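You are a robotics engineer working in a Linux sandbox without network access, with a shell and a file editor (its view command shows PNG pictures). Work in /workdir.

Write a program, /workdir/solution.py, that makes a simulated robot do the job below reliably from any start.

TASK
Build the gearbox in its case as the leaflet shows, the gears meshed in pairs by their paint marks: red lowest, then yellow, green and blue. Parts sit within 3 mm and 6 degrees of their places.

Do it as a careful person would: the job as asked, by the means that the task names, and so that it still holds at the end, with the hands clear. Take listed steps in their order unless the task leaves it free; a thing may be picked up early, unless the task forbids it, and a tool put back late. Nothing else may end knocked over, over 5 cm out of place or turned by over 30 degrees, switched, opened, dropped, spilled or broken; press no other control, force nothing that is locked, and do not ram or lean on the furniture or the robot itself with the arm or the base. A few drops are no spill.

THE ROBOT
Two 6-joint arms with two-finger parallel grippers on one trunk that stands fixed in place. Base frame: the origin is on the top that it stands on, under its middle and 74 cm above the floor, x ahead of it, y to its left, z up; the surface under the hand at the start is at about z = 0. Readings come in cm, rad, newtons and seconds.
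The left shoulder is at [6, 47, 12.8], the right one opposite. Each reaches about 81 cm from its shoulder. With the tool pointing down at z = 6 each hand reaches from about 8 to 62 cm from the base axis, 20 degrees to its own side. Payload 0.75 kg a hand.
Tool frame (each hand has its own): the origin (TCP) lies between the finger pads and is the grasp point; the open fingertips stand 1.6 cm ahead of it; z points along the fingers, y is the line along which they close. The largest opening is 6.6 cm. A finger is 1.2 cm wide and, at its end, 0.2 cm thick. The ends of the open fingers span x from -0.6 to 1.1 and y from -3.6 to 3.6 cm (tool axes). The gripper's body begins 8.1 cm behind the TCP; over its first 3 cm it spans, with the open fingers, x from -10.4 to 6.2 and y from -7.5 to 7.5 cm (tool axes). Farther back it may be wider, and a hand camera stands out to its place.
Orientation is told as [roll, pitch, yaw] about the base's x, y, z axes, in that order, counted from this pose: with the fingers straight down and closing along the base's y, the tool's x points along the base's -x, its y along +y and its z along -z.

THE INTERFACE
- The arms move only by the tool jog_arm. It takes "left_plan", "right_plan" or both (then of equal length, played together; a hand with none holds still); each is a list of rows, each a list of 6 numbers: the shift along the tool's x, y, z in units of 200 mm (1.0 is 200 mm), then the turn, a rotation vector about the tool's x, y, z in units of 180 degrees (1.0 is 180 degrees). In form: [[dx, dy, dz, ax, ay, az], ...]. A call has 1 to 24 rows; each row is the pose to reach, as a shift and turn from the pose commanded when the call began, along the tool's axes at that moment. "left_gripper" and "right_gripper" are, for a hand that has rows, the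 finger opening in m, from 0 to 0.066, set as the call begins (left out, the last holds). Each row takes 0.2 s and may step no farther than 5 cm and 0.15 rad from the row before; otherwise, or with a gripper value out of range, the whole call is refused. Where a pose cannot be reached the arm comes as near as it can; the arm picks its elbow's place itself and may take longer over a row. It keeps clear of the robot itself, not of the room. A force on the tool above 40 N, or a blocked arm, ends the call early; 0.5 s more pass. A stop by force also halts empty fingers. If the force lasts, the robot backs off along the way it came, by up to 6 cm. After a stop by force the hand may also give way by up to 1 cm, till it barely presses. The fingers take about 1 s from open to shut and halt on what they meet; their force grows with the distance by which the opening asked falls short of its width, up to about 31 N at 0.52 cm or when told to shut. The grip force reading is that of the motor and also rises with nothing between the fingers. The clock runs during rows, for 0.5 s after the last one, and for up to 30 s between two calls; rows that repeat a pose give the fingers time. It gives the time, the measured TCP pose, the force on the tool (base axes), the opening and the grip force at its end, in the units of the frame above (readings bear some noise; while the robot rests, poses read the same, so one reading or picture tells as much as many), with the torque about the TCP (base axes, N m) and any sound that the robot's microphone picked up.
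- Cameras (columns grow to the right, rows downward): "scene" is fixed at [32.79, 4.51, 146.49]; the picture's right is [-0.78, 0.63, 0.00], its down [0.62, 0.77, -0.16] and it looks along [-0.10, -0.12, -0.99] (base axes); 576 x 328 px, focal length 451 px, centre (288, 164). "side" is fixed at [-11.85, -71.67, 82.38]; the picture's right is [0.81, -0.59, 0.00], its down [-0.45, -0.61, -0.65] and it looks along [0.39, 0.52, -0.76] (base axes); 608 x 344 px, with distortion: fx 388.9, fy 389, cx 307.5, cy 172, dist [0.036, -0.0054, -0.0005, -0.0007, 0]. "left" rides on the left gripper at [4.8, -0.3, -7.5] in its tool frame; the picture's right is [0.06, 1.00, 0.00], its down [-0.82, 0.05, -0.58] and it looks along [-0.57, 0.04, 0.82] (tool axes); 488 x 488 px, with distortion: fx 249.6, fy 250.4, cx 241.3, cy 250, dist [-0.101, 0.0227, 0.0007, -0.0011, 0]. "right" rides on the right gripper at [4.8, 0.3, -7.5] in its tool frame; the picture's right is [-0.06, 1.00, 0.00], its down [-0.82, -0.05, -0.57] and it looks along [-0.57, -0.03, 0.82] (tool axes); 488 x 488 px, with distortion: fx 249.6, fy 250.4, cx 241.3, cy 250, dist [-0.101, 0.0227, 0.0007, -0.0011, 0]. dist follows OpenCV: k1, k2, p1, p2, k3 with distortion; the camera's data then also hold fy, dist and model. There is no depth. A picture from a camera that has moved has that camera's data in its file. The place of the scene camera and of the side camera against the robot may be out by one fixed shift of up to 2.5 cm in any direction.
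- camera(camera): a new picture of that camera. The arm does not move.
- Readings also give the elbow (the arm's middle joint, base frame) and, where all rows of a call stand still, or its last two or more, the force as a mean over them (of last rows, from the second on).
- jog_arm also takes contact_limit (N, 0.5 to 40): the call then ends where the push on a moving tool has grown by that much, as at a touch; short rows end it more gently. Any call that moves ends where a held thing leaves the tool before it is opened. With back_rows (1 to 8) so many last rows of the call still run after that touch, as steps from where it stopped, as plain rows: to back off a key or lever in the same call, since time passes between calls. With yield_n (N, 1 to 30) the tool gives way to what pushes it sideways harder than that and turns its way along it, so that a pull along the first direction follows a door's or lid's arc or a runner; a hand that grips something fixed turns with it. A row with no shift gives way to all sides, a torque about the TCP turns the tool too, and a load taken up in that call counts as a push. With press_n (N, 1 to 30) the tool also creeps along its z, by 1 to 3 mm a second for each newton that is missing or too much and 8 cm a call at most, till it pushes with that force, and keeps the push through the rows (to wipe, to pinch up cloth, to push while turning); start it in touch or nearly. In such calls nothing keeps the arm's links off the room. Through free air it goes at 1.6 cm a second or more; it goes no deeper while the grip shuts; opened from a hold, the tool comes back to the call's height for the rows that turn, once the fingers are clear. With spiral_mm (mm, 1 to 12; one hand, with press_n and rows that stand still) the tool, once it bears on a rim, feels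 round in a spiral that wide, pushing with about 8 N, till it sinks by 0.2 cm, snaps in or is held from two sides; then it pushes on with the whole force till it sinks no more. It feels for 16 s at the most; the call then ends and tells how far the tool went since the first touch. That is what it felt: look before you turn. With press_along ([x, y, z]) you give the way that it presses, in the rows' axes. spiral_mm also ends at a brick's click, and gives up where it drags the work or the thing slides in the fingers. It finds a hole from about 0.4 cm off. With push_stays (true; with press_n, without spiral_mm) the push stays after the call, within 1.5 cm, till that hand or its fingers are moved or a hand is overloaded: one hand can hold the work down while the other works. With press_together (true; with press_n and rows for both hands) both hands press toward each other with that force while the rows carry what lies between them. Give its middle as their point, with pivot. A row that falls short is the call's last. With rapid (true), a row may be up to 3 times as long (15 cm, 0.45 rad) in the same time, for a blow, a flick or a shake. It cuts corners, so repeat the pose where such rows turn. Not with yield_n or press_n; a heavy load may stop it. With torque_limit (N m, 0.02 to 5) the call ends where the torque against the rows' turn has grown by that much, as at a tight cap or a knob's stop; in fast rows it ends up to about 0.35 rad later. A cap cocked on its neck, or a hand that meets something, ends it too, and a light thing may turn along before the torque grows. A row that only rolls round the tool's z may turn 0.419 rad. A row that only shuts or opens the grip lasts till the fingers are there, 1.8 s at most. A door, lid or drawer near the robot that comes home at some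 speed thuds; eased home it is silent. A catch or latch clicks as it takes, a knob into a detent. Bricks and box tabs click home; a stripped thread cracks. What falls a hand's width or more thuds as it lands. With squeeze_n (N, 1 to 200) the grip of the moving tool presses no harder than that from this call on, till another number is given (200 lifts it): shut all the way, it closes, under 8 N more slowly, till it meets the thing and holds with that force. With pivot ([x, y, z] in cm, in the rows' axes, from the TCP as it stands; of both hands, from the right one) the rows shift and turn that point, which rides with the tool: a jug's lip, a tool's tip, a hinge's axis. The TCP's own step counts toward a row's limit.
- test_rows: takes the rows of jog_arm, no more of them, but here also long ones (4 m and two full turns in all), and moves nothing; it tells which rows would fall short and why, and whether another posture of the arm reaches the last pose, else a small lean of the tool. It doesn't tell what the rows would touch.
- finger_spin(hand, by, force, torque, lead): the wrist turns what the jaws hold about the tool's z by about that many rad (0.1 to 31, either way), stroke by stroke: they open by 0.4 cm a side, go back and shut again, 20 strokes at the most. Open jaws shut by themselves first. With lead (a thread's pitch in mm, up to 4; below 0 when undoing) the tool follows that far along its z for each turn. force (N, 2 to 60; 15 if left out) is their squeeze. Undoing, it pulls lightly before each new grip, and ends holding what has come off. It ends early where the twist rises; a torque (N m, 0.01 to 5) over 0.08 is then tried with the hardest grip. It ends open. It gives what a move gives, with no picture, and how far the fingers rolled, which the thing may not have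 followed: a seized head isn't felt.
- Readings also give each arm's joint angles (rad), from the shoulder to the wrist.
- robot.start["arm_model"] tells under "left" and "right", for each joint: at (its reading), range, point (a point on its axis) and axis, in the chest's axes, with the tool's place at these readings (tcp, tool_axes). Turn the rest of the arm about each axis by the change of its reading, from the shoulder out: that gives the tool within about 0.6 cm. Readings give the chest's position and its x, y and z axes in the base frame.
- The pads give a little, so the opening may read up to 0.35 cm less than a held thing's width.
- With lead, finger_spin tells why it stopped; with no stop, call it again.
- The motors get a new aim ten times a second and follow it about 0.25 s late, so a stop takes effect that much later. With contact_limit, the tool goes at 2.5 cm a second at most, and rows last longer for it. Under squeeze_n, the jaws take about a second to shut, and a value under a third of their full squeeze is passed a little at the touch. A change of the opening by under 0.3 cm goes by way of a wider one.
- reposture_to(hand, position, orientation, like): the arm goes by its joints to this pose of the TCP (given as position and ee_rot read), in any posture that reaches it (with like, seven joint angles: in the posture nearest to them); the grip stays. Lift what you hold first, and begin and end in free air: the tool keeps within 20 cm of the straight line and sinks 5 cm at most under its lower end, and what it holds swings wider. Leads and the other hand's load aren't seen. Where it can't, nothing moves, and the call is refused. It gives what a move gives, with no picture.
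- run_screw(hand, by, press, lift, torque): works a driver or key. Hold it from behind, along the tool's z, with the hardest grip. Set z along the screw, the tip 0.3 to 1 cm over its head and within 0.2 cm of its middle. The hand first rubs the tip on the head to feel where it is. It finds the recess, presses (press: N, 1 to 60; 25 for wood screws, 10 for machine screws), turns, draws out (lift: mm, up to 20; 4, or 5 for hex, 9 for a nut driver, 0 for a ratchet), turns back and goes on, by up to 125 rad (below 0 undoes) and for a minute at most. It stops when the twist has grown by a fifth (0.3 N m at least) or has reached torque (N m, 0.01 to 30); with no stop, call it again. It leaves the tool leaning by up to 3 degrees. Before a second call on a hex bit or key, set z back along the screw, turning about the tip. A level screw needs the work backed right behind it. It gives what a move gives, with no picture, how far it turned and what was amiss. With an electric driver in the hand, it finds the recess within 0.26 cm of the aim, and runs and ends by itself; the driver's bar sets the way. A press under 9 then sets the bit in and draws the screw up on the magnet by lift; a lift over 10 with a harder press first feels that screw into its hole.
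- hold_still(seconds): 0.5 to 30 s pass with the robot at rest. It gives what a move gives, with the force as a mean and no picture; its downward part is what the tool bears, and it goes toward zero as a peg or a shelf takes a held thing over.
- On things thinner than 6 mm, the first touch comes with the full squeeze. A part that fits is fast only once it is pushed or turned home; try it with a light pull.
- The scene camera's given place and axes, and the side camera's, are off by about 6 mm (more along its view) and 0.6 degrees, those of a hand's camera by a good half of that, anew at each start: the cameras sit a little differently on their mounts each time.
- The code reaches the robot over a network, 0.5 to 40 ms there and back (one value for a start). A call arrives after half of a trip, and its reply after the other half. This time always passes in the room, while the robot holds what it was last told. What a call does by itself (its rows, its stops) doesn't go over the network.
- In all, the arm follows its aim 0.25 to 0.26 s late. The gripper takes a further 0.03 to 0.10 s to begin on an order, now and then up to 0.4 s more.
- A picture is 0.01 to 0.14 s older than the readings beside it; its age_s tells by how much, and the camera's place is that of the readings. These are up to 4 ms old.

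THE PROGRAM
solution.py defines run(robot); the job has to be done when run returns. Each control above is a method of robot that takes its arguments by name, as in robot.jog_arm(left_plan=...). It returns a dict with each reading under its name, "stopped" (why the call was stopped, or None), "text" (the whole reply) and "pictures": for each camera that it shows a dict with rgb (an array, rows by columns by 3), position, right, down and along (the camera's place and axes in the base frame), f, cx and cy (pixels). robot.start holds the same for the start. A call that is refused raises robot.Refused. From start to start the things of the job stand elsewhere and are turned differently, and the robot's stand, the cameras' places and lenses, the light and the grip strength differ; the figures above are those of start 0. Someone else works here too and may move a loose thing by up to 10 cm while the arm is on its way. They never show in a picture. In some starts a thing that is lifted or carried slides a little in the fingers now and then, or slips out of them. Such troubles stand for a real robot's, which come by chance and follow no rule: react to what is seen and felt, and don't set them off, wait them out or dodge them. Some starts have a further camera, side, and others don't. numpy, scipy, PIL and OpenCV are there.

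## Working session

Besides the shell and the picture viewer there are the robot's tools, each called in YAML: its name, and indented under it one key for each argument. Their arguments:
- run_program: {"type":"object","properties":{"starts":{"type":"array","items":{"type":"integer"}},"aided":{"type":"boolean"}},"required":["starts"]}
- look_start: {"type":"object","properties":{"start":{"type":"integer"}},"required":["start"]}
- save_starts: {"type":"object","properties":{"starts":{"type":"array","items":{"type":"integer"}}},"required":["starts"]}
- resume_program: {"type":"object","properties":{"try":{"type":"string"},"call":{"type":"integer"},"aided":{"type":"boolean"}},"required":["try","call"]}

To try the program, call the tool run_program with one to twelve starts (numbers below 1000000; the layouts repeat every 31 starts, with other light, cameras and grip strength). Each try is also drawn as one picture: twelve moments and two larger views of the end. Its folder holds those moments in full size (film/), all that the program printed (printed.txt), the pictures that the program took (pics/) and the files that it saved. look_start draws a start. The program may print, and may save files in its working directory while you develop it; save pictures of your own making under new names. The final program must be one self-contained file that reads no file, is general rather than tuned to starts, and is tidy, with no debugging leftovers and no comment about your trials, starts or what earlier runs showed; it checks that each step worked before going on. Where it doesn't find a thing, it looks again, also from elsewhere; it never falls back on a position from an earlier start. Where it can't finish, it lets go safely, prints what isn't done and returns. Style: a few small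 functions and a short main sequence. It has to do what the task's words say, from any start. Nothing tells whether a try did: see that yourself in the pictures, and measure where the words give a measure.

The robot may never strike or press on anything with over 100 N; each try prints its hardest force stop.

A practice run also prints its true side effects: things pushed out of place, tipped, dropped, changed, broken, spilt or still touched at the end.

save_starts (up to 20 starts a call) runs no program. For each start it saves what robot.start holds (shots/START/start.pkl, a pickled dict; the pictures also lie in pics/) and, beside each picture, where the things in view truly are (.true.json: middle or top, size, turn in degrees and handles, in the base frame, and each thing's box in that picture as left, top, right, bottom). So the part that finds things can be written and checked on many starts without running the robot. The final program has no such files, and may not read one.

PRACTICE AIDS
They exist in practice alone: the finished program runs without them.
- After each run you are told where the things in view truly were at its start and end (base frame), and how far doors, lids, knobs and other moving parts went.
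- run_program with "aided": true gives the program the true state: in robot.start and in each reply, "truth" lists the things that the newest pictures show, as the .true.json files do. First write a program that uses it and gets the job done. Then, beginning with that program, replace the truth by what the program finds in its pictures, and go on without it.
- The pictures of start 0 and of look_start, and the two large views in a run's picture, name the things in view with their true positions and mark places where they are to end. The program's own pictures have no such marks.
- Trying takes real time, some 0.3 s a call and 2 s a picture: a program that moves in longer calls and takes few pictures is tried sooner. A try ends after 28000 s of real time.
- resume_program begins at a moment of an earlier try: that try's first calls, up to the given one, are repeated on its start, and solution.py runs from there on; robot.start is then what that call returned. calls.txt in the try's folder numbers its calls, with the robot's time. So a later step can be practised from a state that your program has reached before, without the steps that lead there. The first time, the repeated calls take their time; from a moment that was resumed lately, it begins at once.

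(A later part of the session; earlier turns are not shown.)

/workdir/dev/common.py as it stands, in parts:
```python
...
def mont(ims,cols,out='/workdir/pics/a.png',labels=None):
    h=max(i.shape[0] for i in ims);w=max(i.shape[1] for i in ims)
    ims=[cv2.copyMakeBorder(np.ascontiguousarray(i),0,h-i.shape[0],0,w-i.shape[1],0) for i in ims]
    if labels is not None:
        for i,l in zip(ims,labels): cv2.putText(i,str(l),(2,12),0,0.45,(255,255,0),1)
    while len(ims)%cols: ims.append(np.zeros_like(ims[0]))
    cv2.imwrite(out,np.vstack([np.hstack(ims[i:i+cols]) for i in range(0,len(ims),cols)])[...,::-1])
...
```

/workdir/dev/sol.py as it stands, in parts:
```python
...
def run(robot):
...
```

run_program:
  starts: [290,291,292,294,296,299,301,303,306,307,313,315]

```text
start 290: the program ran to its end; ended at 1369 s after 810 calls; force stops 0; side effects: none; picture: runs/042_start290/film.png
truly, at the start (base frame, cm): small ball bearing middle [55.5, 28.9, 0.6], turned 86.0 degrees; input shaft middle [41.5, 22.6, 7.0], turned -89.0 degrees; red marked input gear middle [45.8, 14.8, 0.9], turned -89.0 degrees; yellow marked input gear middle [25.5, 16.2, 0.9], turned -68.0 degrees; green marked input gear middle [33.9, 19.2, 0.9], turned 98.0 degrees; blue marked input gear middle [23.0, 25.5, 0.9], turned -108.0 degrees; small shaft washer middle [27.4, 38.1, 1.5], turned -63.0 degrees; large ball bearing middle [23.3, -41.6, 0.6], turned 43.0 degrees; output shaft middle [42.5, -12.1, 6.4], turned -66.0 degrees; red marked output gear middle [13.8, -28.6, 0.9], turned -23.0 degrees; yellow marked output gear middle [40.5, -22.2, 0.9], turned -157.0 degrees; green marked output gear middle [8.4, -15.5, 0.9], turned -30.0 degrees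; blue marked output gear middle [23.8, -23.2, 0.9], turned 77.0 degrees; large shaft washer middle [24.9, -33.0, 1.5], turned -118.0 degrees; selector drum middle [42.3, 8.7, 5.1], turned -89.0 degrees; bearing plate middle [53.9, -28.7, 0.5], turned 118.0 degrees
truly, at the end (base frame, cm): small ball bearing middle [32.0, 2.2, 4.7], turned 97.0 degrees; input shaft middle [32.0, 2.2, 8.4], turned -133.0 degrees; yellow marked input gear middle [32.0, 2.2, 7.8], turned -86.0 degrees; green marked input gear middle [32.0, 2.3, 9.5], turned 11.0 degrees; blue marked input gear middle [32.0, 2.3, 11.2], turned -127.0 degrees; small shaft washer middle [32.0, 2.3, 12.1], turned -9.0 degrees; large ball bearing middle [32.0, -2.2, 4.7], turned 79.0 degrees; output shaft middle [32.0, -2.2, 7.8], turned -45.0 degrees; red marked output gear middle [32.0, -2.2, 6.1], turned -108.0 degrees; yellow marked output gear middle [32.0, -2.2, 7.8], turned -136.0 degrees; green marked output gear middle [32.0, -2.2, 9.5], turned -35.0 degrees; blue marked output gear middle [32.0, -2.1, 11.2], turned 91.0 degrees; large shaft washer middle [32.0, -2.1, 12.1], turned -171.0 degrees; selector drum middle [37.6, 0.8, 8.2], turned -45.0 degrees; bearing plate middle [34.7, 0.0, 12.6], turned -90.0 degrees; washer rest middle [27.4, 38.1, 0.7], turned -63.0 degrees
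The large ball bearing: the right arm was stopped (stopped in row 5 (right hand): the held thing left the tool; the commanded pose is now the measured one).
The green marked output gear: it is no longer to be seen where it was.
The green marked output gear: the right arm was stopped (stopped in row 5 (right hand): the held thing left the tool; the commanded pose is now the measured one).
The blue marked input gear: the left arm was stopped (stopped in row 5 (left hand): the held thing left the tool; the commanded pose is now the measured one).
The gearbox is built.

start 291: the program ran to its end; ended at 1100 s after 657 calls; force stops 0; side effects: none; picture: runs/042_start291/film.png
truly, at the start (base frame, cm): small ball bearing middle [33.7, 51.0, 0.6], turned 170.0 degrees; input shaft middle [43.9, 21.9, 7.0], turned -110.0 degrees; red marked input gear middle [27.3, 20.7, 0.9], turned -75.0 degrees; yellow marked input gear middle [22.2, 11.5, 0.9], turned 139.0 degrees; green marked input gear middle [32.6, 29.9, 0.9], turned 83.0 degrees; blue marked input gear middle [24.4, 29.6, 0.9], turned -75.0 degrees; small shaft washer middle [46.5, 46.9, 1.5], turned -108.0 degrees; large ball bearing middle [52.0, -33.3, 0.6], turned -153.0 degrees; output shaft middle [45.1, -16.4, 6.4], turned -58.0 degrees; red marked output gear middle [31.9, -22.2, 0.9], turned -90.0 degrees; yellow marked output gear middle [49.6, -25.6, 0.9], turned -171.0 degrees; green marked output gear middle [12.8, -9.7, 0.9], turned -168.0 degrees; blue marked output gear middle [23.1, 0.0, 0.9], turned 129.0 degrees; large shaft washer middle [39.2, -37.3, 1.5], turned -98.0 degrees; selector drum middle [22.5, 43.4, 5.1], turned 82.0 degrees; bearing plate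 middle [11.4, -21.1, 0.5], turned 52.0 degrees
truly, at the end (base frame, cm): small ball bearing middle [37.0, 7.2, 4.7], turned 100.0 degrees; input shaft middle [37.0, 7.2, 8.4], turned -140.0 degrees; yellow marked input gear middle [37.0, 7.2, 7.8], turned 103.0 degrees; green marked input gear middle [37.0, 7.2, 9.5], turned 29.0 degrees; blue marked input gear middle [37.0, 7.2, 11.2], turned -93.0 degrees; small shaft washer middle [37.0, 7.2, 12.1], turned 164.0 degrees; large ball bearing middle [37.0, 2.8, 4.7], turned -102.0 degrees; output shaft middle [37.0, 2.8, 7.8], turned -38.0 degrees; red marked output gear middle [37.0, 2.8, 6.1], turned -99.0 degrees; yellow marked output gear middle [37.0, 2.8, 7.8], turned -164.0 degrees; green marked output gear middle [37.0, 2.8, 9.5], turned 178.0 degrees; blue marked output gear middle [37.0, 2.8, 11.2], turned 48.0 degrees; large shaft washer middle [37.0, 2.8, 12.1], turned 180.0 degrees; selector drum middle [42.6, 5.8, 8.2], turned 125.0 degrees; bearing plate middle [39.7, 4.9, 12.6], turned -90.0 degrees; washer rest middle [39.2, -37.3, 0.7], turned -98.0 degrees
The gearbox is built.

start 292: the program ran to its end; ended at 1220 s after 709 calls; force stops 0; side effects: none; picture: runs/042_start292/film.png
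truly, at the start (base frame, cm): small ball bearing middle [39.2, 38.5, 0.6], turned -174.0 degrees; input shaft middle [42.5, 21.5, 7.0], turned -90.0 degrees; red marked input gear middle [34.6, 15.3, 0.9], turned 141.0 degrees; yellow marked input gear middle [28.1, 14.8, 0.9], turned -11.0 degrees; green marked input gear middle [33.5, 30.6, 0.9], turned 40.0 degrees; blue marked input gear middle [14.8, 17.9, 0.9], turned -48.0 degrees; small shaft washer middle [22.9, 42.5, 1.5], turned -67.0 degrees; large ball bearing middle [33.0, -46.8, 0.6], turned -39.0 degrees; output shaft middle [42.1, -15.0, 6.4], turned -76.0 degrees; red marked output gear middle [9.0, -21.1, 0.9], turned -35.0 degrees; yellow marked output gear middle [25.8, -29.7, 0.9], turned -152.0 degrees; green marked output gear middle [22.1, -16.8, 0.9], turned 24.0 degrees; blue marked output gear middle [21.2, -4.5, 0.9], turned 71.0 degrees; large shaft washer middle [25.9, -38.1, 1.5], turned -89.0 degrees; selector drum middle [43.1, 13.5, 5.1], turned -25.0 degrees; bearing plate middle [48.8, -41.0, 0.5], turned 14.0 degrees
truly, at the end (base frame, cm): small ball bearing middle [32.0, 2.2, 4.7], turned 155.0 degrees; input shaft middle [32.0, 2.3, 8.4], turned -128.0 degrees; red marked input gear middle [32.0, 2.3, 6.1], turned 104.0 degrees; yellow marked input gear middle [32.0, 2.3, 7.8], turned -24.0 degrees; green marked input gear middle [32.0, 2.3, 9.5], turned -39.0 degrees; blue marked input gear middle [32.0, 2.3, 11.2], turned -43.0 degrees; small shaft washer middle [32.0, 2.3, 12.1], turned -1.0 degrees; output shaft middle [32.0, -2.2, 7.8], turned -60.0 degrees; red marked output gear middle [32.0, -2.2, 6.1], turned -80.0 degrees; yellow marked output gear middle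 [32.0, -2.2, 7.8], turned -126.0 degrees; green marked output gear middle [32.0, -2.1, 9.5], turned 30.0 degrees; blue marked output gear middle [32.0, -2.1, 11.2], turned 150.0 degrees; large shaft washer middle [32.0, -2.2, 12.1], turned -173.0 degrees; selector drum middle [37.6, 0.8, 8.2], turned -20.0 degrees; bearing plate middle [34.7, 0.0, 12.6], turned -90.0 degrees; washer rest middle [25.9, -38.1, 0.7], turned -89.0 degrees
The red marked input gear: it is no longer to be seen where it was.
The gearbox is built.

start 294: the program ran to its end; ended at 1139 s after 675 calls; force stops 0; side effects: none; picture: runs/042_start294/film.png
truly, at the start (base frame, cm): small ball bearing middle [20.8, 33.0, 0.6], turned 104.0 degrees; input shaft middle [47.5, 16.8, 7.0], turned -86.0 degrees; red marked input gear middle [29.9, 19.5, 0.9], turned -80.0 degrees; yellow marked input gear middle [37.9, 29.4, 0.9], turned 73.0 degrees; green marked input gear middle [30.5, 36.1, 0.9], turned -124.0 degrees; blue marked input gear middle [21.8, 19.4, 0.9], turned 62.0 degrees; small shaft washer middle [26.5, 44.8, 1.5], turned -56.0 degrees; large ball bearing middle [56.8, -30.5, 0.6], turned -106.0 degrees; output shaft middle [48.3, -20.5, 6.4], turned -96.0 degrees; red marked output gear middle [19.2, -27.9, 0.9], turned 57.0 degrees; yellow marked output gear middle [30.9, -17.3, 0.9], turned -77.0 degrees; green marked output gear middle [21.5, -6.6, 0.9], turned -63.0 degrees; blue marked output gear middle [48.0, -3.4, 0.9], turned -88.0 degrees; large shaft washer middle [35.2, -30.1, 1.5], turned -84.0 degrees; selector drum middle [22.8, 11.0, 5.1], turned -171.0 degrees; bearing plate middle [35.0, -43.5, 0.5], turned 4.0 degrees
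truly, at the end (base frame, cm): small ball bearing middle [37.0, 7.2, 4.7], turned 92.0 degrees; input shaft middle [37.0, 7.2, 8.4], turned -128.0 degrees; red marked input gear middle [37.0, 7.2, 6.1], turned -92.0 degrees; yellow marked input gear middle [37.0, 7.3, 7.8], turned 25.0 degrees; green marked input gear middle [37.0, 7.3, 9.5], turned -162.0 degrees; blue marked input gear middle [37.0, 7.3, 11.2], turned 57.0 degrees; small shaft washer middle [37.0, 7.3, 12.1], turned -9.0 degrees; large ball bearing middle [37.0, 2.8, 4.7], turned -46.0 degrees; output shaft middle [37.0, 2.8, 7.8], turned -68.0 degrees; red marked output gear middle [37.0, 2.8, 6.1], turned 7.0 degrees; yellow marked output gear middle [37.0, 2.8, 7.8], turned -75.0 degrees; green marked output gear middle [37.0, 2.8, 9.5], turned -75.0 degrees; blue marked output gear middle [37.0, 2.8, 11.2], turned -111.0 degrees; large shaft washer middle [37.0, 2.8, 12.1], turned -180.0 degrees; selector drum middle [42.6, 5.8, 8.2], turned -147.0 degrees; bearing plate middle [39.7, 5.0, 12.6], turned -90.0 degrees
The gearbox is built.

start 296: the program ran to its end; ended at 1513 s after 860 calls; force stops 0; side effects: none; picture: runs/042_start296/film.png
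truly, at the start (base frame, cm): small ball bearing middle [18.6, 54.9, 0.6], turned -176.0 degrees; input shaft middle [38.1, 21.3, 7.0], turned -92.0 degrees; red marked input gear middle [27.3, 21.2, 0.9], turned -12.0 degrees; yellow marked input gear middle [10.1, 17.1, 0.9], turned -170.0 degrees; green marked input gear middle [19.9, 35.7, 0.9], turned -101.0 degrees; blue marked input gear middle [3.2, 31.6, 0.9], turned -7.0 degrees; small shaft washer middle [27.4, 43.4, 1.5], turned -96.0 degrees; large ball bearing middle [42.0, -39.6, 0.6], turned 85.0 degrees; output shaft middle [36.9, -6.4, 6.4], turned -85.0 degrees; red marked output gear middle [14.2, -18.9, 0.9], turned 49.0 degrees; yellow marked output gear middle [27.6, -25.2, 0.9], turned -106.0 degrees; green marked output gear middle [10.3, 7.1, 0.9], turned 33.0 degrees; blue marked output gear middle [22.7, -13.5, 0.9], turned 70.0 degrees; large shaft washer middle [32.0, -33.4, 1.5], turned -115.0 degrees; selector drum middle [29.7, 27.7, 5.1], turned -55.0 degrees; bearing plate middle [44.0, -27.6, 0.5], turned -79.0 degrees
truly, at the end (base frame, cm): small ball bearing middle [27.0, 7.2, 4.7], turned 53.0 degrees; input shaft middle [27.0, 7.3, 8.4], turned -128.0 degrees; red marked input gear middle [27.0, 7.3, 6.1], turned -24.0 degrees; yellow marked input gear middle [27.0, 7.3, 7.8], turned -155.0 degrees; green marked input gear middle [27.0, 7.3, 9.5], turned -118.0 degrees; blue marked input gear middle [27.0, 7.3, 11.2], turned 11.0 degrees; small shaft washer middle [27.0, 7.3, 12.1], turned -178.0 degrees; large ball bearing middle [27.0, 2.8, 4.7], turned 141.0 degrees; output shaft middle [27.0, 2.9, 7.8], turned -67.0 degrees; red marked output gear middle [27.0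, 2.8, 6.1], turned 8.0 degrees; yellow marked output gear middle [27.0, 2.9, 7.8], turned -97.0 degrees; green marked output gear middle [27.0, 2.9, 9.5], turned -68.0 degrees; blue marked output gear middle [27.0, 3.0, 11.2], turned 81.0 degrees; large shaft washer middle [26.9, 3.0, 12.1], turned -172.0 degrees; selector drum middle [32.6, 5.8, 8.2], turned -49.0 degrees; bearing plate middle [29.7, 5.1, 12.6], turned -91.0 degrees
The red marked input gear: it is not to be seen in its place.
The gearbox is built.

start 299: the program ran to its end; ended at 1769 s after 1033 calls; force stops 1, the hardest at 41 N; side effects: none; picture: runs/042_start299/film.png
truly, at the start (base frame, cm): small ball bearing middle [69.9, 27.8, 0.6], turned 67.0 degrees; input shaft middle [50.9, 15.3, 7.0], turned -91.0 degrees; red marked input gear middle [34.9, 15.0, 0.9], turned -82.0 degrees; yellow marked input gear middle [23.2, 12.6, 0.9], turned -55.0 degrees; green marked input gear middle [42.5, 30.1, 0.9], turned -108.0 degrees; blue marked input gear middle [32.1, 25.8, 0.9], turned 90.0 degrees; small shaft washer middle [42.2, 43.1, 1.5], turned -110.0 degrees; large ball bearing middle [50.5, -22.6, 0.6], turned -99.0 degrees; output shaft middle [50.2, -14.4, 6.4], turned -112.0 degrees; red marked output gear middle [16.1, -20.7, 0.9], turned -120.0 degrees; yellow marked output gear middle [48.5, -30.7, 0.9], turned 79.0 degrees; green marked output gear middle [31.6, -12.2, 0.9], turned -31.0 degrees; blue marked output gear middle [36.7, -21.4, 0.9], turned 12.0 degrees; large shaft washer middle [33.1, -36.7, 1.5], turned -85.0 degrees; selector drum middle [59.5, 25.9, 5.1], turned 7.0 degrees; bearing plate middle [57.1, -40.7, 0.5], turned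 -92.0 degrees
truly, at the end (base frame, cm): small ball bearing middle [42.0, 2.2, 4.7], turned -3.0 degrees; input shaft middle [42.0, 2.2, 8.4], turned -109.0 degrees; red marked input gear middle [42.0, 2.2, 6.1], turned -87.0 degrees; yellow marked input gear middle [42.1, 2.2, 7.8], turned -24.0 degrees; green marked input gear middle [42.1, 2.3, 9.5], turned -94.0 degrees; blue marked input gear middle [42.1, 2.3, 11.2], turned 86.0 degrees; small shaft washer middle [42.0, 2.2, 12.1], turned -91.0 degrees; large ball bearing middle [42.0, -2.2, 4.7], turned -77.0 degrees; output shaft middle [42.0, -2.2, 7.8], turned -89.0 degrees; red marked output gear middle [42.0, -2.2, 6.1], turned -175.0 degrees; yellow marked output gear middle [42.0, -2.2, 7.8], turned 119.0 degrees; green marked output gear middle [42.0, -2.1, 9.5], turned 36.0 degrees; blue marked output gear middle [42.0, -2.1, 11.2], turned 95.0 degrees; large shaft washer middle [42.0, -2.2, 12.1], turned 177.0 degrees; selector drum middle [47.6, 0.8, 8.2], turned -5.0 degrees; bearing plate middle [44.7, 0.0, 12.6], turned -91.0 degrees
The red marked output gear: the right arm was stopped (stopped in row 3 (right hand): the force on the tool passed its limit at 41 N (the readings are from after the stop); the commanded pose is now the measured one).
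The yellow marked output gear: the right arm was stopped (stopped in row 5 (right hand): the held thing left the tool; the commanded pose is now the measured one).
The green marked input gear: the left arm was stopped (stopped in row 18 (left hand): the held thing left the tool; the commanded pose is now the measured one).
The green marked input gear: the fingers did not close on its middle.
The blue marked output gear: the right arm was stopped (stopped in row 9 (right hand): the held thing left the tool; the commanded pose is now the measured one).
The gearbox is built.

start 301: the program ran to its end; ended at 1163 s after 680 calls; force stops 0; side effects: none; picture: runs/042_start301/film.png
truly, at the start (base frame, cm): small ball bearing middle [29.7, 24.3, 0.6], turned 53.0 degrees; input shaft middle [53.0, 10.8, 7.0], turned -71.0 degrees; red marked input gear middle [43.2, 18.9, 0.9], turned 130.0 degrees; yellow marked input gear middle [29.3, 13.6, 0.9], turned 105.0 degrees; green marked input gear middle [38.3, 31.5, 0.9], turned 97.0 degrees; blue marked input gear middle [14.5, 14.0, 0.9], turned 170.0 degrees; small shaft washer middle [46.0, 40.7, 1.5], turned -67.0 degrees; large ball bearing middle [33.6, -23.0, 0.6], turned -152.0 degrees; output shaft middle [53.3, -15.8, 6.4], turned -94.0 degrees; red marked output gear middle [17.1, -18.6, 0.9], turned 84.0 degrees; yellow marked output gear middle [49.3, -27.2, 0.9], turned -156.0 degrees; green marked output gear middle [31.2, -2.1, 0.9], turned 48.0 degrees; blue marked output gear middle [41.4, -15.8, 0.9], turned -115.0 degrees; large shaft washer middle [43.6, -41.3, 1.5], turned -105.0 degrees; selector drum middle [32.9, 48.6, 5.1], turned 36.0 degrees; bearing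 plate middle [55.4, -37.1, 0.5], turned 96.0 degrees
truly, at the end (base frame, cm): small ball bearing middle [42.0, 2.2, 4.7], turned 35.0 degrees; input shaft middle [42.0, 2.2, 8.4], turned -93.0 degrees; red marked input gear middle [42.0, 2.2, 6.1], turned 136.0 degrees; yellow marked input gear middle [42.0, 2.2, 7.8], turned 115.0 degrees; green marked input gear middle [42.0, 2.2, 9.5], turned 95.0 degrees; blue marked input gear middle [42.0, 2.2, 11.2], turned -157.0 degrees; small shaft washer middle [42.0, 2.3, 12.1], turned 10.0 degrees; large ball bearing middle [42.0, -2.2, 4.7], turned -132.0 degrees; output shaft middle [42.0, -2.2, 7.8], turned -73.0 degrees; red marked output gear middle [42.0, -2.2, 6.1], turned 44.0 degrees; yellow marked output gear middle [42.0, -2.2, 7.8], turned -116.0 degrees; green marked output gear middle [42.0, -2.2, 9.5], turned 129.0 degrees; blue marked output gear middle [42.0, -2.2, 11.2], turned -115.0 degrees; large shaft washer middle [42.0, -2.2, 12.1], turned 180.0 degrees; selector drum middle [47.6, 0.8, 8.2], turned 5.0 degrees; bearing plate middle [44.7, 0.0, 12.6], turned -90.0 degrees
The gearbox is built.

start 303: the program ran to its end; ended at 1370 s after 792 calls; force stops 0; side effects: none; picture: runs/042_start303/film.png
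truly, at the start (base frame, cm): small ball bearing middle [13.8, 32.9, 0.6], turned -111.0 degrees; input shaft middle [57.3, 20.8, 7.0], turned -75.0 degrees; red marked input gear middle [42.0, 17.2, 0.9], turned 17.0 degrees; yellow marked input gear middle [29.9, 24.1, 0.9], turned -26.0 degrees; green marked input gear middle [42.6, 26.4, 0.9], turned -78.0 degrees; blue marked input gear middle [34.3, 33.8, 0.9], turned -13.0 degrees; small shaft washer middle [42.0, 42.6, 1.5], turned -81.0 degrees; large ball bearing middle [28.8, -10.1, 0.6], turned 125.0 degrees; output shaft middle [53.3, -20.0, 6.4], turned -103.0 degrees; red marked output gear middle [29.3, -37.5, 0.9], turned -114.0 degrees; yellow marked output gear middle [40.0, -26.0, 0.9], turned -68.0 degrees; green marked output gear middle [27.3, -24.4, 0.9], turned -61.0 degrees; blue marked output gear middle [41.0, -17.5, 0.9], turned 21.0 degrees; large shaft washer middle [50.5, -30.1, 1.5], turned -94.0 degrees; selector drum middle [67.2, 29.2, 1.9], turned -106.0 degrees; bearing plate middle [50.2, -49.5, 0.5], turned -128.0 degrees
truly, at the end (base frame, cm): small ball bearing middle [42.0, 2.2, 4.7], turned 37.0 degrees; input shaft middle [42.0, 2.3, 8.4], turned -101.0 degrees; red marked input gear middle [42.0, 2.3, 6.1], turned 9.0 degrees; yellow marked input gear middle [42.0, 2.3, 7.8], turned -19.0 degrees; green marked input gear middle [42.0, 2.3, 9.5], turned -103.0 degrees; blue marked input gear middle [42.0, 2.3, 11.2], turned -15.0 degrees; small shaft washer middle [42.0, 2.3, 12.1], turned 12.0 degrees; large ball bearing middle [42.0, -2.2, 4.7], turned 157.0 degrees; output shaft middle [42.0, -2.1, 7.8], turned -70.0 degrees; red marked output gear middle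 [42.0, -2.2, 6.1], turned -102.0 degrees; yellow marked output gear middle [42.0, -2.1, 7.8], turned -44.0 degrees; green marked output gear middle [42.0, -2.1, 9.5], turned -67.0 degrees; blue marked output gear middle [42.0, -2.1, 11.2], turned 37.0 degrees; large shaft washer middle [42.0, -2.1, 12.1], turned -170.0 degrees; selector drum middle [47.6, 0.8, 8.2], turned 83.0 degrees; bearing plate middle [44.7, 0.0, 12.6], turned -91.0 degrees
The gearbox is built.

start 306: the program ran to its end; ended at 1291 s after 756 calls; force stops 0; side effects: none; picture: runs/042_start306/film.png
truly, at the start (base frame, cm): small ball bearing middle [15.5, -4.5, 0.6], turned 97.0 degrees; input shaft middle [41.9, 7.8, 7.0], turned -101.0 degrees; red marked input gear middle [30.5, 0.1, 0.9], turned 19.0 degrees; yellow marked input gear middle [26.2, 7.2, 0.9], turned -64.0 degrees; green marked input gear middle [32.9, 14.8, 0.9], turned -106.0 degrees; blue marked input gear middle [24.1, 16.5, 0.9], turned 121.0 degrees; small shaft washer middle [25.8, 26.5, 1.5], turned -81.0 degrees; large ball bearing middle [25.5, -44.4, 0.6], turned 144.0 degrees; output shaft middle [44.2, -27.5, 6.4], turned -95.0 degrees; red marked output gear middle [10.7, -30.7, 0.9], turned -150.0 degrees; yellow marked output gear middle [34.6, -39.2, 0.9], turned -104.0 degrees; green marked output gear middle [20.6, -19.1, 0.9], turned -145.0 degrees; blue marked output gear middle [46.3, -16.8, 0.9], turned -95.0 degrees; large shaft washer middle [38.3, -56.3, 1.5], turned -75.0 degrees; selector drum middle [39.9, -5.2, 5.1], turned 126.0 degrees; bearing plate middle [57.6, -48.2, 0.5], turned -44.0 degrees
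truly, at the end (base frame, cm): small ball bearing middle [32.0, -12.8, 4.7], turned 80.0 degrees; input shaft middle [32.0, -12.8, 8.4], turned -157.0 degrees; red marked input gear middle [32.0, -12.8, 6.1], turned 22.0 degrees; yellow marked input gear middle [32.0, -12.8, 7.8], turned -164.0 degrees; green marked input gear middle [32.0, -12.8, 9.5], turned -70.0 degrees; blue marked input gear middle [32.0, -12.7, 11.2], turned 134.0 degrees; small shaft washer middle [32.0, -12.7, 12.1], turned -150.0 degrees; large ball bearing middle [32.0, -17.2, 4.7], turned -169.0 degrees; output shaft middle [32.0, -17.2, 7.8], turned -80.0 degrees; red marked output gear middle [32.0, -17.2, 6.1], turned 46.0 degrees; yellow marked output gear middle [32.0, -17.2, 7.8], turned -62.0 degrees; green marked output gear middle [32.0, -17.2, 9.5], turned -68.0 degrees; blue marked output gear middle [32.0, -17.1, 11.2], turned -156.0 degrees; large shaft washer middle [32.1, -17.2, 12.1], turned -1.0 degrees; selector drum middle [37.6, -14.2, 8.2], turned -122.0 degrees; bearing plate middle [34.7, -15.0, 12.6], turned -90.0 degrees
The yellow marked input gear: the right arm was stopped (stopped in row 11 (right hand): the held thing left the tool; the commanded pose is now the measured one).
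The small shaft washer: it is not in the fingers as it should be.
The gearbox is built.

start 307: the program ran to its end; ended at 1411 s after 832 calls; force stops 0; side effects: none; picture: runs/042_start307/film.png
truly, at the start (base frame, cm): small ball bearing middle [11.2, 18.1, 0.6], turned 47.0 degrees; input shaft middle [41.9, -3.6, 7.0], turned -58.0 degrees; red marked input gear middle [31.6, 4.5, 0.9], turned -170.0 degrees; yellow marked input gear middle [16.6, -6.7, 0.9], turned 74.0 degrees; green marked input gear middle [22.3, 14.1, 0.9], turned -84.0 degrees; blue marked input gear middle [9.5, 6.0, 0.9], turned -8.0 degrees; small shaft washer middle [34.5, 16.2, 1.5], turned -87.0 degrees; large ball bearing middle [42.9, -56.3, 0.6], turned -107.0 degrees; output shaft middle [44.2, -29.7, 6.4], turned -57.0 degrees; red marked output gear middle [25.2, -36.2, 0.9], turned -9.0 degrees; yellow marked output gear middle [41.1, -46.2, 0.9], turned -169.0 degrees; green marked output gear middle [21.3, -25.2, 0.9], turned 106.0 degrees; blue marked output gear middle [31.8, -28.3, 0.9], turned 165.0 degrees; large shaft washer middle [22.5, -47.7, 1.5], turned -86.0 degrees; selector drum middle [24.5, 31.6, 5.1], turned 92.0 degrees; bearing plate middle [55.0, -51.3, 0.5], turned -149.0 degrees
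truly, at the end (base frame, cm): small ball bearing middle [32.0, -12.8, 4.7], turned 55.0 degrees; input shaft middle [32.0, -12.7, 8.4], turned -42.0 degrees; red marked input gear middle [32.0, -12.7, 6.1], turned 116.0 degrees; yellow marked input gear middle [32.0, -12.7, 7.8], turned 86.0 degrees; green marked input gear middle [32.0, -12.7, 9.5], turned -76.0 degrees; blue marked input gear middle [32.0, -12.7, 11.2], turned -93.0 degrees; small shaft washer middle [31.9, -12.6, 12.1], turned -127.0 degrees; large ball bearing middle [32.0, -17.2, 4.7], turned -68.0 degrees; output shaft middle [32.0, -17.1, 7.8], turned -27.0 degrees; red marked output gear middle [32.0, -17.1, 6.1], turned 18.0 degrees; yellow marked output gear middle [32.0, -17.1, 7.8], turned -122.0 degrees; green marked output gear middle [32.0, -17.1, 9.5], turned 166.0 degrees; blue marked output gear middle [32.0, -17.1, 11.2], turned -179.0 degrees; large shaft washer middle [32.0, -17.1, 12.1], turned -1.0 degrees; selector drum middle [37.6, -14.2, 8.2], turned 118.0 degrees; bearing plate middle [34.7, -14.9, 12.6], turned -91.0 degrees
The small ball bearing: the right arm was stopped (stopped in row 2 (right hand): the held thing left the tool; the commanded pose is now the measured one).
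The large ball bearing: the right arm was stopped (stopped in row 20 (right hand): the held thing left the tool; the commanded pose is now the measured one).
The gearbox is built.

start 313: the program ran to its end; ended at 1422 s after 825 calls; force stops 0; side effects: none; picture: runs/042_start313/film.png
truly, at the start (base frame, cm): small ball bearing middle [25.3, 11.9, 0.6], turned 147.0 degrees; input shaft middle [52.2, 21.1, 7.0], turned -79.0 degrees; red marked input gear middle [39.6, 27.4, 0.9], turned -135.0 degrees; yellow marked input gear middle [15.9, 14.4, 0.9], turned -110.0 degrees; green marked input gear middle [29.2, 34.6, 0.9], turned 1.0 degrees; blue marked input gear middle [22.0, 36.1, 0.9], turned -75.0 degrees; small shaft washer middle [38.1, 36.4, 1.5], turned -104.0 degrees; large ball bearing middle [45.1, -18.2, 0.6], turned 18.0 degrees; output shaft middle [54.7, -10.1, 6.4], turned -87.0 degrees; red marked output gear middle [17.2, -25.0, 0.9], turned 51.0 degrees; yellow marked output gear middle [33.6, -22.9, 0.9], turned -59.0 degrees; green marked output gear middle [22.5, -2.6, 0.9], turned -140.0 degrees; blue marked output gear middle [37.3, -10.7, 0.9], turned -22.0 degrees; large shaft washer middle [42.1, -25.7, 1.5], turned -90.0 degrees; selector drum middle [65.4, 49.6, 5.1], turned -77.0 degrees; bearing plate middle [68.9, -22.9, 0.5], turned 111.0 degrees
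truly, at the end (base frame, cm): small ball bearing middle [42.0, 12.2, 4.7], turned 157.0 degrees; input shaft middle [42.0, 12.2, 8.4], turned -123.0 degrees; red marked input gear middle [42.0, 12.3, 6.1], turned -159.0 degrees; yellow marked input gear middle [42.0, 12.2, 7.8], turned -94.0 degrees; green marked input gear middle [42.0, 12.2, 9.5], turned -64.0 degrees; blue marked input gear middle [42.0, 12.2, 11.2], turned -102.0 degrees; small shaft washer middle [42.0, 12.2, 12.1], turned -9.0 degrees; large ball bearing middle [42.0, 7.8, 4.7], turned 6.0 degrees; output shaft middle [42.0, 7.8, 7.8], turned -53.0 degrees; red marked output gear middle [42.0, 7.9, 6.1], turned -5.0 degrees; yellow marked output gear middle [42.0, 7.9, 7.8], turned 29.0 degrees; green marked output gear middle [42.0, 7.8, 9.5], turned -155.0 degrees; blue marked output gear middle [42.1, 7.8, 11.2], turned -53.0 degrees; large shaft washer middle [42.1, 7.9, 12.1], turned 170.0 degrees; selector drum middle [47.6, 10.8, 8.2], turned -55.0 degrees; bearing plate middle [44.7, 9.9, 12.6], turned -90.0 degrees
The bearing plate: it is no longer to be seen where it was.
The bearing plate: it is not in the fingers as it should be.
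The gearbox is built.

start 315: the program ran to its end; ended at 1216 s after 708 calls; force stops 0; side effects: none; picture: runs/042_start315/film.png
truly, at the start (base frame, cm): small ball bearing middle [19.1, 36.9, 0.6], turned 98.0 degrees; input shaft middle [45.3, 26.4, 7.0], turned -72.0 degrees; red marked input gear middle [44.7, 16.4, 0.9], turned 37.0 degrees; yellow marked input gear middle [26.4, 13.4, 0.9], turned 137.0 degrees; green marked input gear middle [24.9, 24.9, 0.9], turned -117.0 degrees; blue marked input gear middle [9.6, 22.9, 0.9], turned -90.0 degrees; small shaft washer middle [38.0, 36.6, 1.5], turned -110.0 degrees; large ball bearing middle [19.7, -30.7, 0.6], turned 88.0 degrees; output shaft middle [48.8, -20.0, 6.4], turned -110.0 degrees; red marked output gear middle [18.2, -22.6, 0.9], turned -92.0 degrees; yellow marked output gear middle [30.5, -19.0, 0.9], turned -137.0 degrees; green marked output gear middle [21.9, 3.8, 0.9], turned -165.0 degrees; blue marked output gear middle [45.5, -3.1, 0.9], turned -89.0 degrees; large shaft washer middle [33.2, -33.8, 1.5], turned -102.0 degrees; selector drum middle [49.4, 46.9, 1.9], turned -6.0 degrees; bearing plate middle [48.0, -32.8, 0.5], turned -152.0 degrees
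truly, at the end (base frame, cm): small ball bearing middle [37.0, 7.2, 4.7], turned 50.0 degrees; input shaft middle [37.0, 7.2, 8.4], turned -106.0 degrees; red marked input gear middle [37.0, 7.2, 6.1], turned 89.0 degrees; yellow marked input gear middle [37.0, 7.2, 7.8], turned 71.0 degrees; green marked input gear middle [36.9, 7.2, 9.5], turned -137.0 degrees; blue marked input gear middle [36.9, 7.1, 11.2], turned -65.0 degrees; small shaft washer middle [36.9, 7.2, 12.1], turned -177.0 degrees; large ball bearing middle [37.0, 2.8, 4.7], turned 97.0 degrees; output shaft middle [37.0, 2.8, 7.8], turned -90.0 degrees; red marked output gear middle [37.0, 2.8, 6.1], turned -122.0 degrees; yellow marked output gear middle [37.0, 2.7, 7.8], turned -139.0 degrees; green marked output gear middle [37.0, 2.7, 9.5], turned -115.0 degrees; blue marked output gear middle [37.0, 2.7, 11.2], turned -123.0 degrees; large shaft washer middle [37.0, 2.8, 12.1], turned 178.0 degrees; selector drum middle [42.6, 5.8, 8.2], turned 164.0 degrees; bearing plate middle [39.7, 5.0, 12.6], turned -90.0 degrees
The gearbox is built.
```

```bash
cd /workdir; cmp solution.py /tmp/solution_042.py && echo same; wc -l solution.py; ls runs | grep '^042'; ls runs/042_start290 runs/042_start290/film; grep -n "open(\|imwrite\|\.save(\|truth" solution.py
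```

```text
same
1467 solution.py
042_start290
042_start291
042_start292
042_start294
042_start296
042_start299
042_start301
042_start303
042_start306
042_start307
042_start313
042_start315
runs/042_start290:
calls.txt
film
film.png
pics
printed.txt
solution.py

runs/042_start290/film:
00_0s.png
01_31s.png
02_79s.png
03_118s.png
04_203s.png
05_326s.png
06_452s.png
07_697s.png
08_825s.png
09_964s.png
10_1194s.png
11_1369s.png
```

```bash
cd /workdir; for s in 290 291 292 299; do echo "== $s"; cat runs/042_start$s/printed.txt | head -60; ls runs/042_start$s/pics | grep png | wc -l; done
```

```text
== 290
The large ball bearing: the right arm was stopped (stopped in row 5 (right hand): the held thing left the tool; the commanded pose is now the measured one).
The green marked output gear: it is no longer to be seen where it was.
The green marked output gear: the right arm was stopped (stopped in row 5 (right hand): the held thing left the tool; the commanded pose is now the measured one).
The blue marked input gear: the left arm was stopped (stopped in row 5 (left hand): the held thing left the tool; the commanded pose is now the measured one).
The gearbox is built.
192
== 291
The gearbox is built.
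155
== 292
The red marked input gear: it is no longer to be seen where it was.
The gearbox is built.
164
== 299
The red marked output gear: the right arm was stopped (stopped in row 3 (right hand): the force on the tool passed its limit at 41 N (the readings are from after the stop); the commanded pose is now the measured one).
The yellow marked output gear: the right arm was stopped (stopped in row 5 (right hand): the held thing left the tool; the commanded pose is now the measured one).
The green marked input gear: the left arm was stopped (stopped in row 18 (left hand): the held thing left the tool; the commanded pose is now the measured one).
The green marked input gear: the fingers did not close on its middle.
The blue marked output gear: the right arm was stopped (stopped in row 9 (right hand): the held thing left the tool; the commanded pose is now the measured one).
The gearbox is built.
258
```

View /workdir/runs/042_start290/film.png

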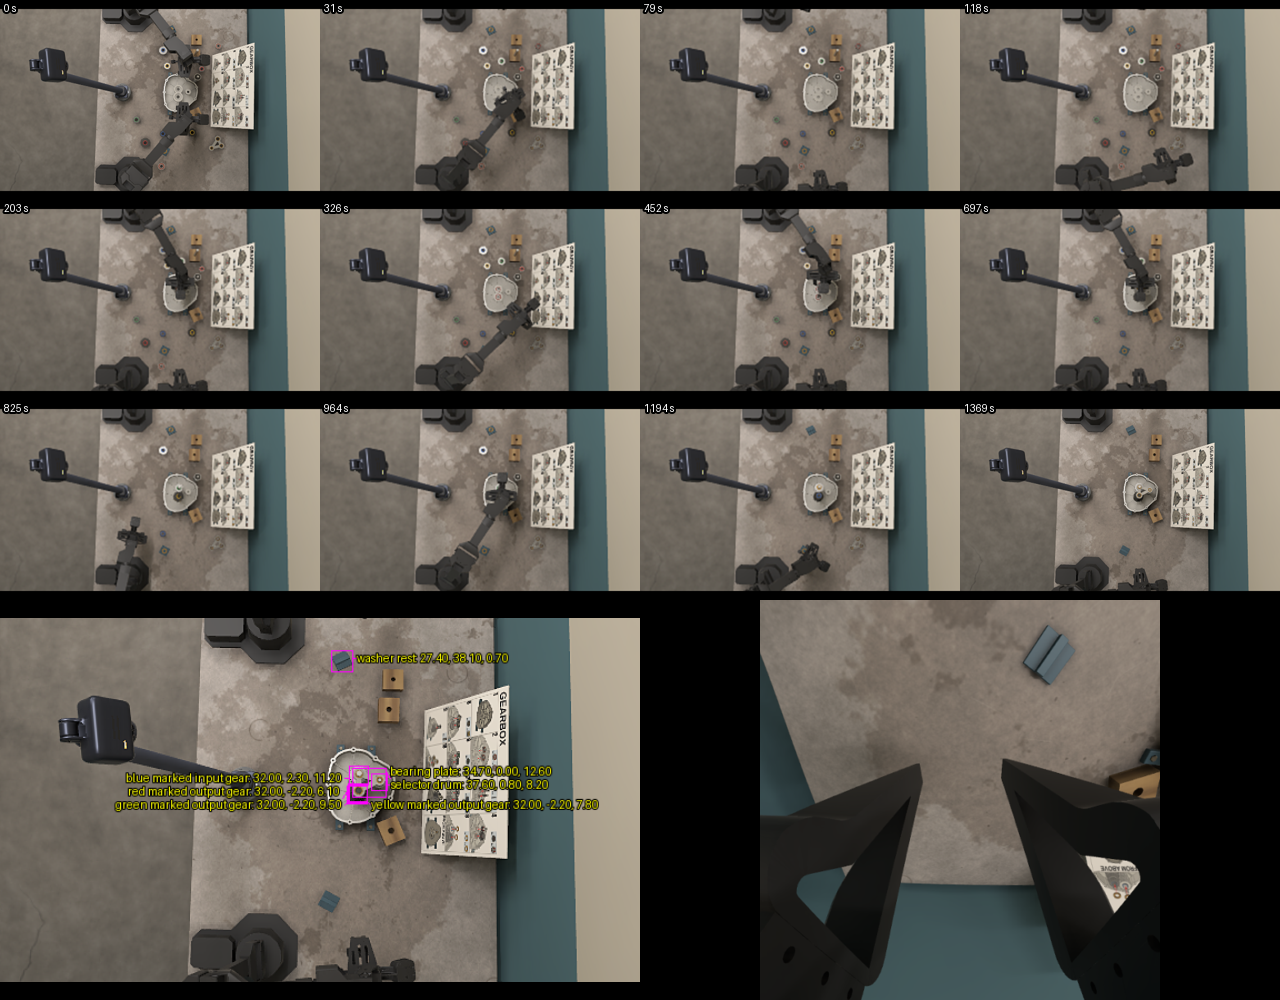

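```bash
cd /workdir; cat dev/mont.py; head -150 runs/042_start299/calls.txt | cut -c1-220; ls runs/042_start291/pics | grep png | tr '\n' ' '
```

```text
import sys,cv2,numpy as np,os
# usage: mont.py out cols scale files... [crop=x0,y0,x1,y1]
out,cols,sc=sys.argv[1],int(sys.argv[2]),float(sys.argv[3])
fs=[a for a in sys.argv[4:] if not a.startswith('crop=')]
crop=[list(map(int,a[5:].split(','))) for a in sys.argv[4:] if a.startswith('crop=')]
ims=[]
for f in fs:
    i=cv2.imread(f)
    if crop: c=crop[0]; i=i[c[1]:c[3],c[0]:c[2]]
    i=cv2.resize(i,None,fx=sc,fy=sc,interpolation=cv2.INTER_CUBIC if sc>1 else cv2.INTER_AREA)
    cv2.putText(i,os.path.basename(f)[:-4],(2,12),0,0.45,(0,255,255),1)
    ims.append(i)
h=max(i.shape[0] for i in ims);w=max(i.shape[1] for i in ims)
ims=[cv2.copyMakeBorder(i,0,h-i.shape[0],0,w-i.shape[1],0) for i in ims]
while len(ims)%cols: ims.append(np.zeros_like(ims[0]))
cv2.imwrite(out,np.vstack([np.hstack(ims[i:i+cols]) for i in range(0,len(ims),cols)]))
1 3.0 s jog_arm
2 6.1 s jog_arm
3 6.1 s camera
4 10.6 s jog_arm
5 10.6 s camera
6 12.8 s jog_arm
7 12.8 s camera
8 17.3 s jog_arm
9 17.3 s camera
10 19.0 s jog_arm
11 19.0 s camera
12 24.7 s jog_arm
13 25.4 s jog_arm
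14 25.4 s camera
15 27.9 s jog_arm
16 27.9 s camera
17 33.1 s jog_arm
18 33.2 s camera
19 34.3 s jog_arm
20 34.4 s camera
21 39.0 s jog_arm
22 42.7 s jog_arm
23 42.8 s camera
24 45.8 s jog_arm
25 45.9 s camera
26 50.1 s jog_arm
27 50.2 s camera
28 52.1 s jog_arm
29 52.1 s camera
30 58.0 s jog_arm
31 58.7 s jog_arm
32 58.8 s camera
33 61.4 s jog_arm
34 61.4 s camera
35 66.7 s jog_arm
36 66.7 s camera
37 68.0 s jog_arm
38 68.1 s camera
39 71.4 s jog_arm
40 76.8 s jog_arm
41 80.0 s jog_arm
42 80.0 s camera
43 82.0 s jog_arm
44 82.0 s camera
45 84.0 s jog_arm
46 84.0 s camera
47 86.0 s jog_arm
48 86.0 s camera
49 87.9 s jog_arm
50 88.0 s camera
51 89.5 s jog_arm
52 89.6 s camera
53 91.1 s jog_arm
54 91.1 s camera
55 92.7 s jog_arm
56 92.7 s camera
57 94.3 s jog_arm
58 94.3 s camera
59 96.0 s jog_arm
60 96.1 s camera
61 97.8 s jog_arm
62 97.9 s camera
63 99.4 s jog_arm
64 99.4 s camera
65 101.0 s jog_arm
66 101.0 s camera
67 102.8 s jog_arm
68 102.8 s camera
69 103.6 s jog_arm
70 107.5 s jog_arm
71 109.2 s jog_arm
72 109.3 s camera
73 111.2 s jog_arm
74 111.3 s camera
75 113.2 s jog_arm
76 113.2 s camera
77 115.2 s jog_arm
78 115.2 s camera
79 117.2 s jog_arm
80 117.2 s camera
81 119.0 s jog_arm
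82 119.0 s camera
83 120.8 s jog_arm
84 120.8 s camera
85 122.5 s jog_arm
86 122.6 s camera
87 124.3 s jog_arm
88 124.4 s camera
89 125.9 s jog_arm
90 125.9 s camera
91 127.7 s jog_arm
92 127.7 s camera
93 129.3 s jog_arm
94 129.3 s camera
95 130.9 s jog_arm
96 130.9 s camera
97 132.7 s jog_arm
98 132.7 s camera
99 166.8 s jog_arm
100 170.6 s jog_arm
101 171.7 s jog_arm
102 171.8 s camera
103 172.9 s jog_arm
104 175.1 s jog_arm
105 177.2 s jog_arm
106 177.2 s camera
107 178.1 s jog_arm
108 180.2 s jog_arm
109 182.3 s jog_arm
110 182.4 s camera
111 183.9 s jog_arm
112 185.4 s jog_arm
113 185.5 s camera
114 191.3 s jog_arm
115 192.6 s jog_arm
116 192.7 s camera
117 194.0 s jog_arm
118 196.1 s jog_arm
119 198.2 s jog_arm
120 200.4 s jog_arm
121 202.5 s jog_arm
122 204.7 s jog_arm
123 206.8 s jog_arm
124 208.9 s jog_arm
125 211.1 s jog_arm
126 213.2 s jog_arm
127 215.4 s jog_arm
128 217.5 s jog_arm
129 219.7 s jog_arm
130 221.8 s jog_arm
131 223.9 s jog_arm
132 224.7 s jog_arm
133 224.7 s camera
134 225.9 s jog_arm
135 227.1 s jog_arm
136 227.1 s camera
137 231.7 s jog_arm
138 234.9 s jog_arm
139 235.8 s jog_arm
140 235.8 s camera
141 237.0 s jog_arm
142 239.2 s jog_arm
143 239.2 s camera
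144 240.0 s jog_arm
145 242.2 s jog_arm
146 242.2 s camera
147 243.4 s jog_arm
148 245.0 s jog_arm
149 245.0 s camera
150 250.7 s jog_arm
000_left.png 000_right.png 000_scene.png 000_side.png 003_scene.png 005_left.png 008_left.png 010_left.png 013_left.png 016_left.png 018_left.png 021_left.png 023_left.png 029_right.png 031_right.png 034_right.png 036_right.png 040_right.png 042_right.png 045_right.png 047_right.png 053_left.png 055_left.png 057_left.png 060_left.png 062_left.png 064_left.png 067_left.png 069_left.png 071_left.png 073_left.png 076_left.png 078_left.png 080_left.png 082_left.png 088_right.png 090_right.png 092_right.png 095_right.png 097_right.png 099_right.png 101_right.png 104_right.png 106_right.png 108_right.png 110_right.png 113_right.png 115_right.png 117_right.png 122_left.png 125_left.png 129_left.png 132_left.png 136_left.png 151_left.png 154_left.png 159_right.png 162_right.png 166_right.png 170_right.png 173_right.png 190_right.png 196_right.png 199_right.png 202_right.png 205_right.png 209_right.png 212_right.png 214_right.png 216_right.png 236_right.png 240_left.png 244_left.png 247_left.png 250_left.png 252_left.png 254_left.png 272_left.png 275_left.png 279_left.png 282_left.png 285_left.png 288_left.png 312_left.png 317_right.png 321_right.png 324_right.png 327_right.png 329_right.png 358_right.png 362_right.png 366_right.png 369_right.png 372_right.png 374_right.png 393_right.png 398_left.png 401_left.png 404_left.png 407_left.png 409_left.png 430_left.png 433_left.png 436_left.png 439_left.png 443_left.png 445_left.png 466_left.png 469_left.png 472_left.png 475_left.png 478_left.png 480_left.png 498_left.png 501_left.png 504_left.png 507_left.png 510_left.png 513_left.png 529_left.png 532_left.png 536_left.png 540_left.png 543_left.png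 545_left.png 562_left.png 566_left.png 570_left.png 573_left.png 578_left.png 580_left.png 582_left.png 601_left.png 605_right.png 609_right.png 612_right.png 617_right.png 619_right.png 621_right.png 639_right.png 643_left.png 646_left.png 649_left.png 652_left.png 655_left.png 656_left.png 671_left.png 674_left.png 679_right.png 684_right.png 687_right.png 690_right.png 693_right.png 707_right.png 710_right.png 
```

```bash
cd /workdir; python3 - <<'E'
import glob,os,subprocess
for s in (290,291,292):
    fs=sorted(f for f in glob.glob(f'runs/042_start{s}/pics/*.png'))
    n=[int(os.path.basename(f).split('_')[0]) for f in fs]
    o=sorted(zip(n,fs))
    after=[o[i][1] for i in range(1,len(o)) if o[i][0]-o[i-1][0]>=12]
    print(s,[os.path.basename(a) for a in after])
    subprocess.run(['python3','dev/mont.py',f'pics/chk{s}.png','4','1.1','crop=100,90,400,390']+after[:8])
E
grep -v "jog_arm$\|camera$" runs/042_start299/calls.txt | cut -c1-240 | head
```

```text
290 ['152_left.png', '230_right.png', '270_right.png', '310_left.png', '350_left.png', '397_right.png', '435_right.png', '475_left.png', '511_left.png', '615_right.png', '649_right.png', '723_left.png', '764_left.png', '802_right.png', '832_left.png', '865_right.png']
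291 ['151_left.png', '190_right.png', '236_right.png', '272_left.png', '312_left.png', '358_right.png', '393_right.png', '430_left.png', '466_left.png', '498_left.png', '529_left.png', '562_left.png', '601_left.png', '639_right.png', '671_left.png', '707_right.png']
292 ['151_left.png', '190_right.png', '240_right.png', '277_left.png', '347_left.png', '394_right.png', '434_right.png', '473_left.png', '509_left.png', '544_right.png', '578_right.png', '617_left.png', '657_left.png', '697_right.png', '726_left.png', '761_right.png']
```

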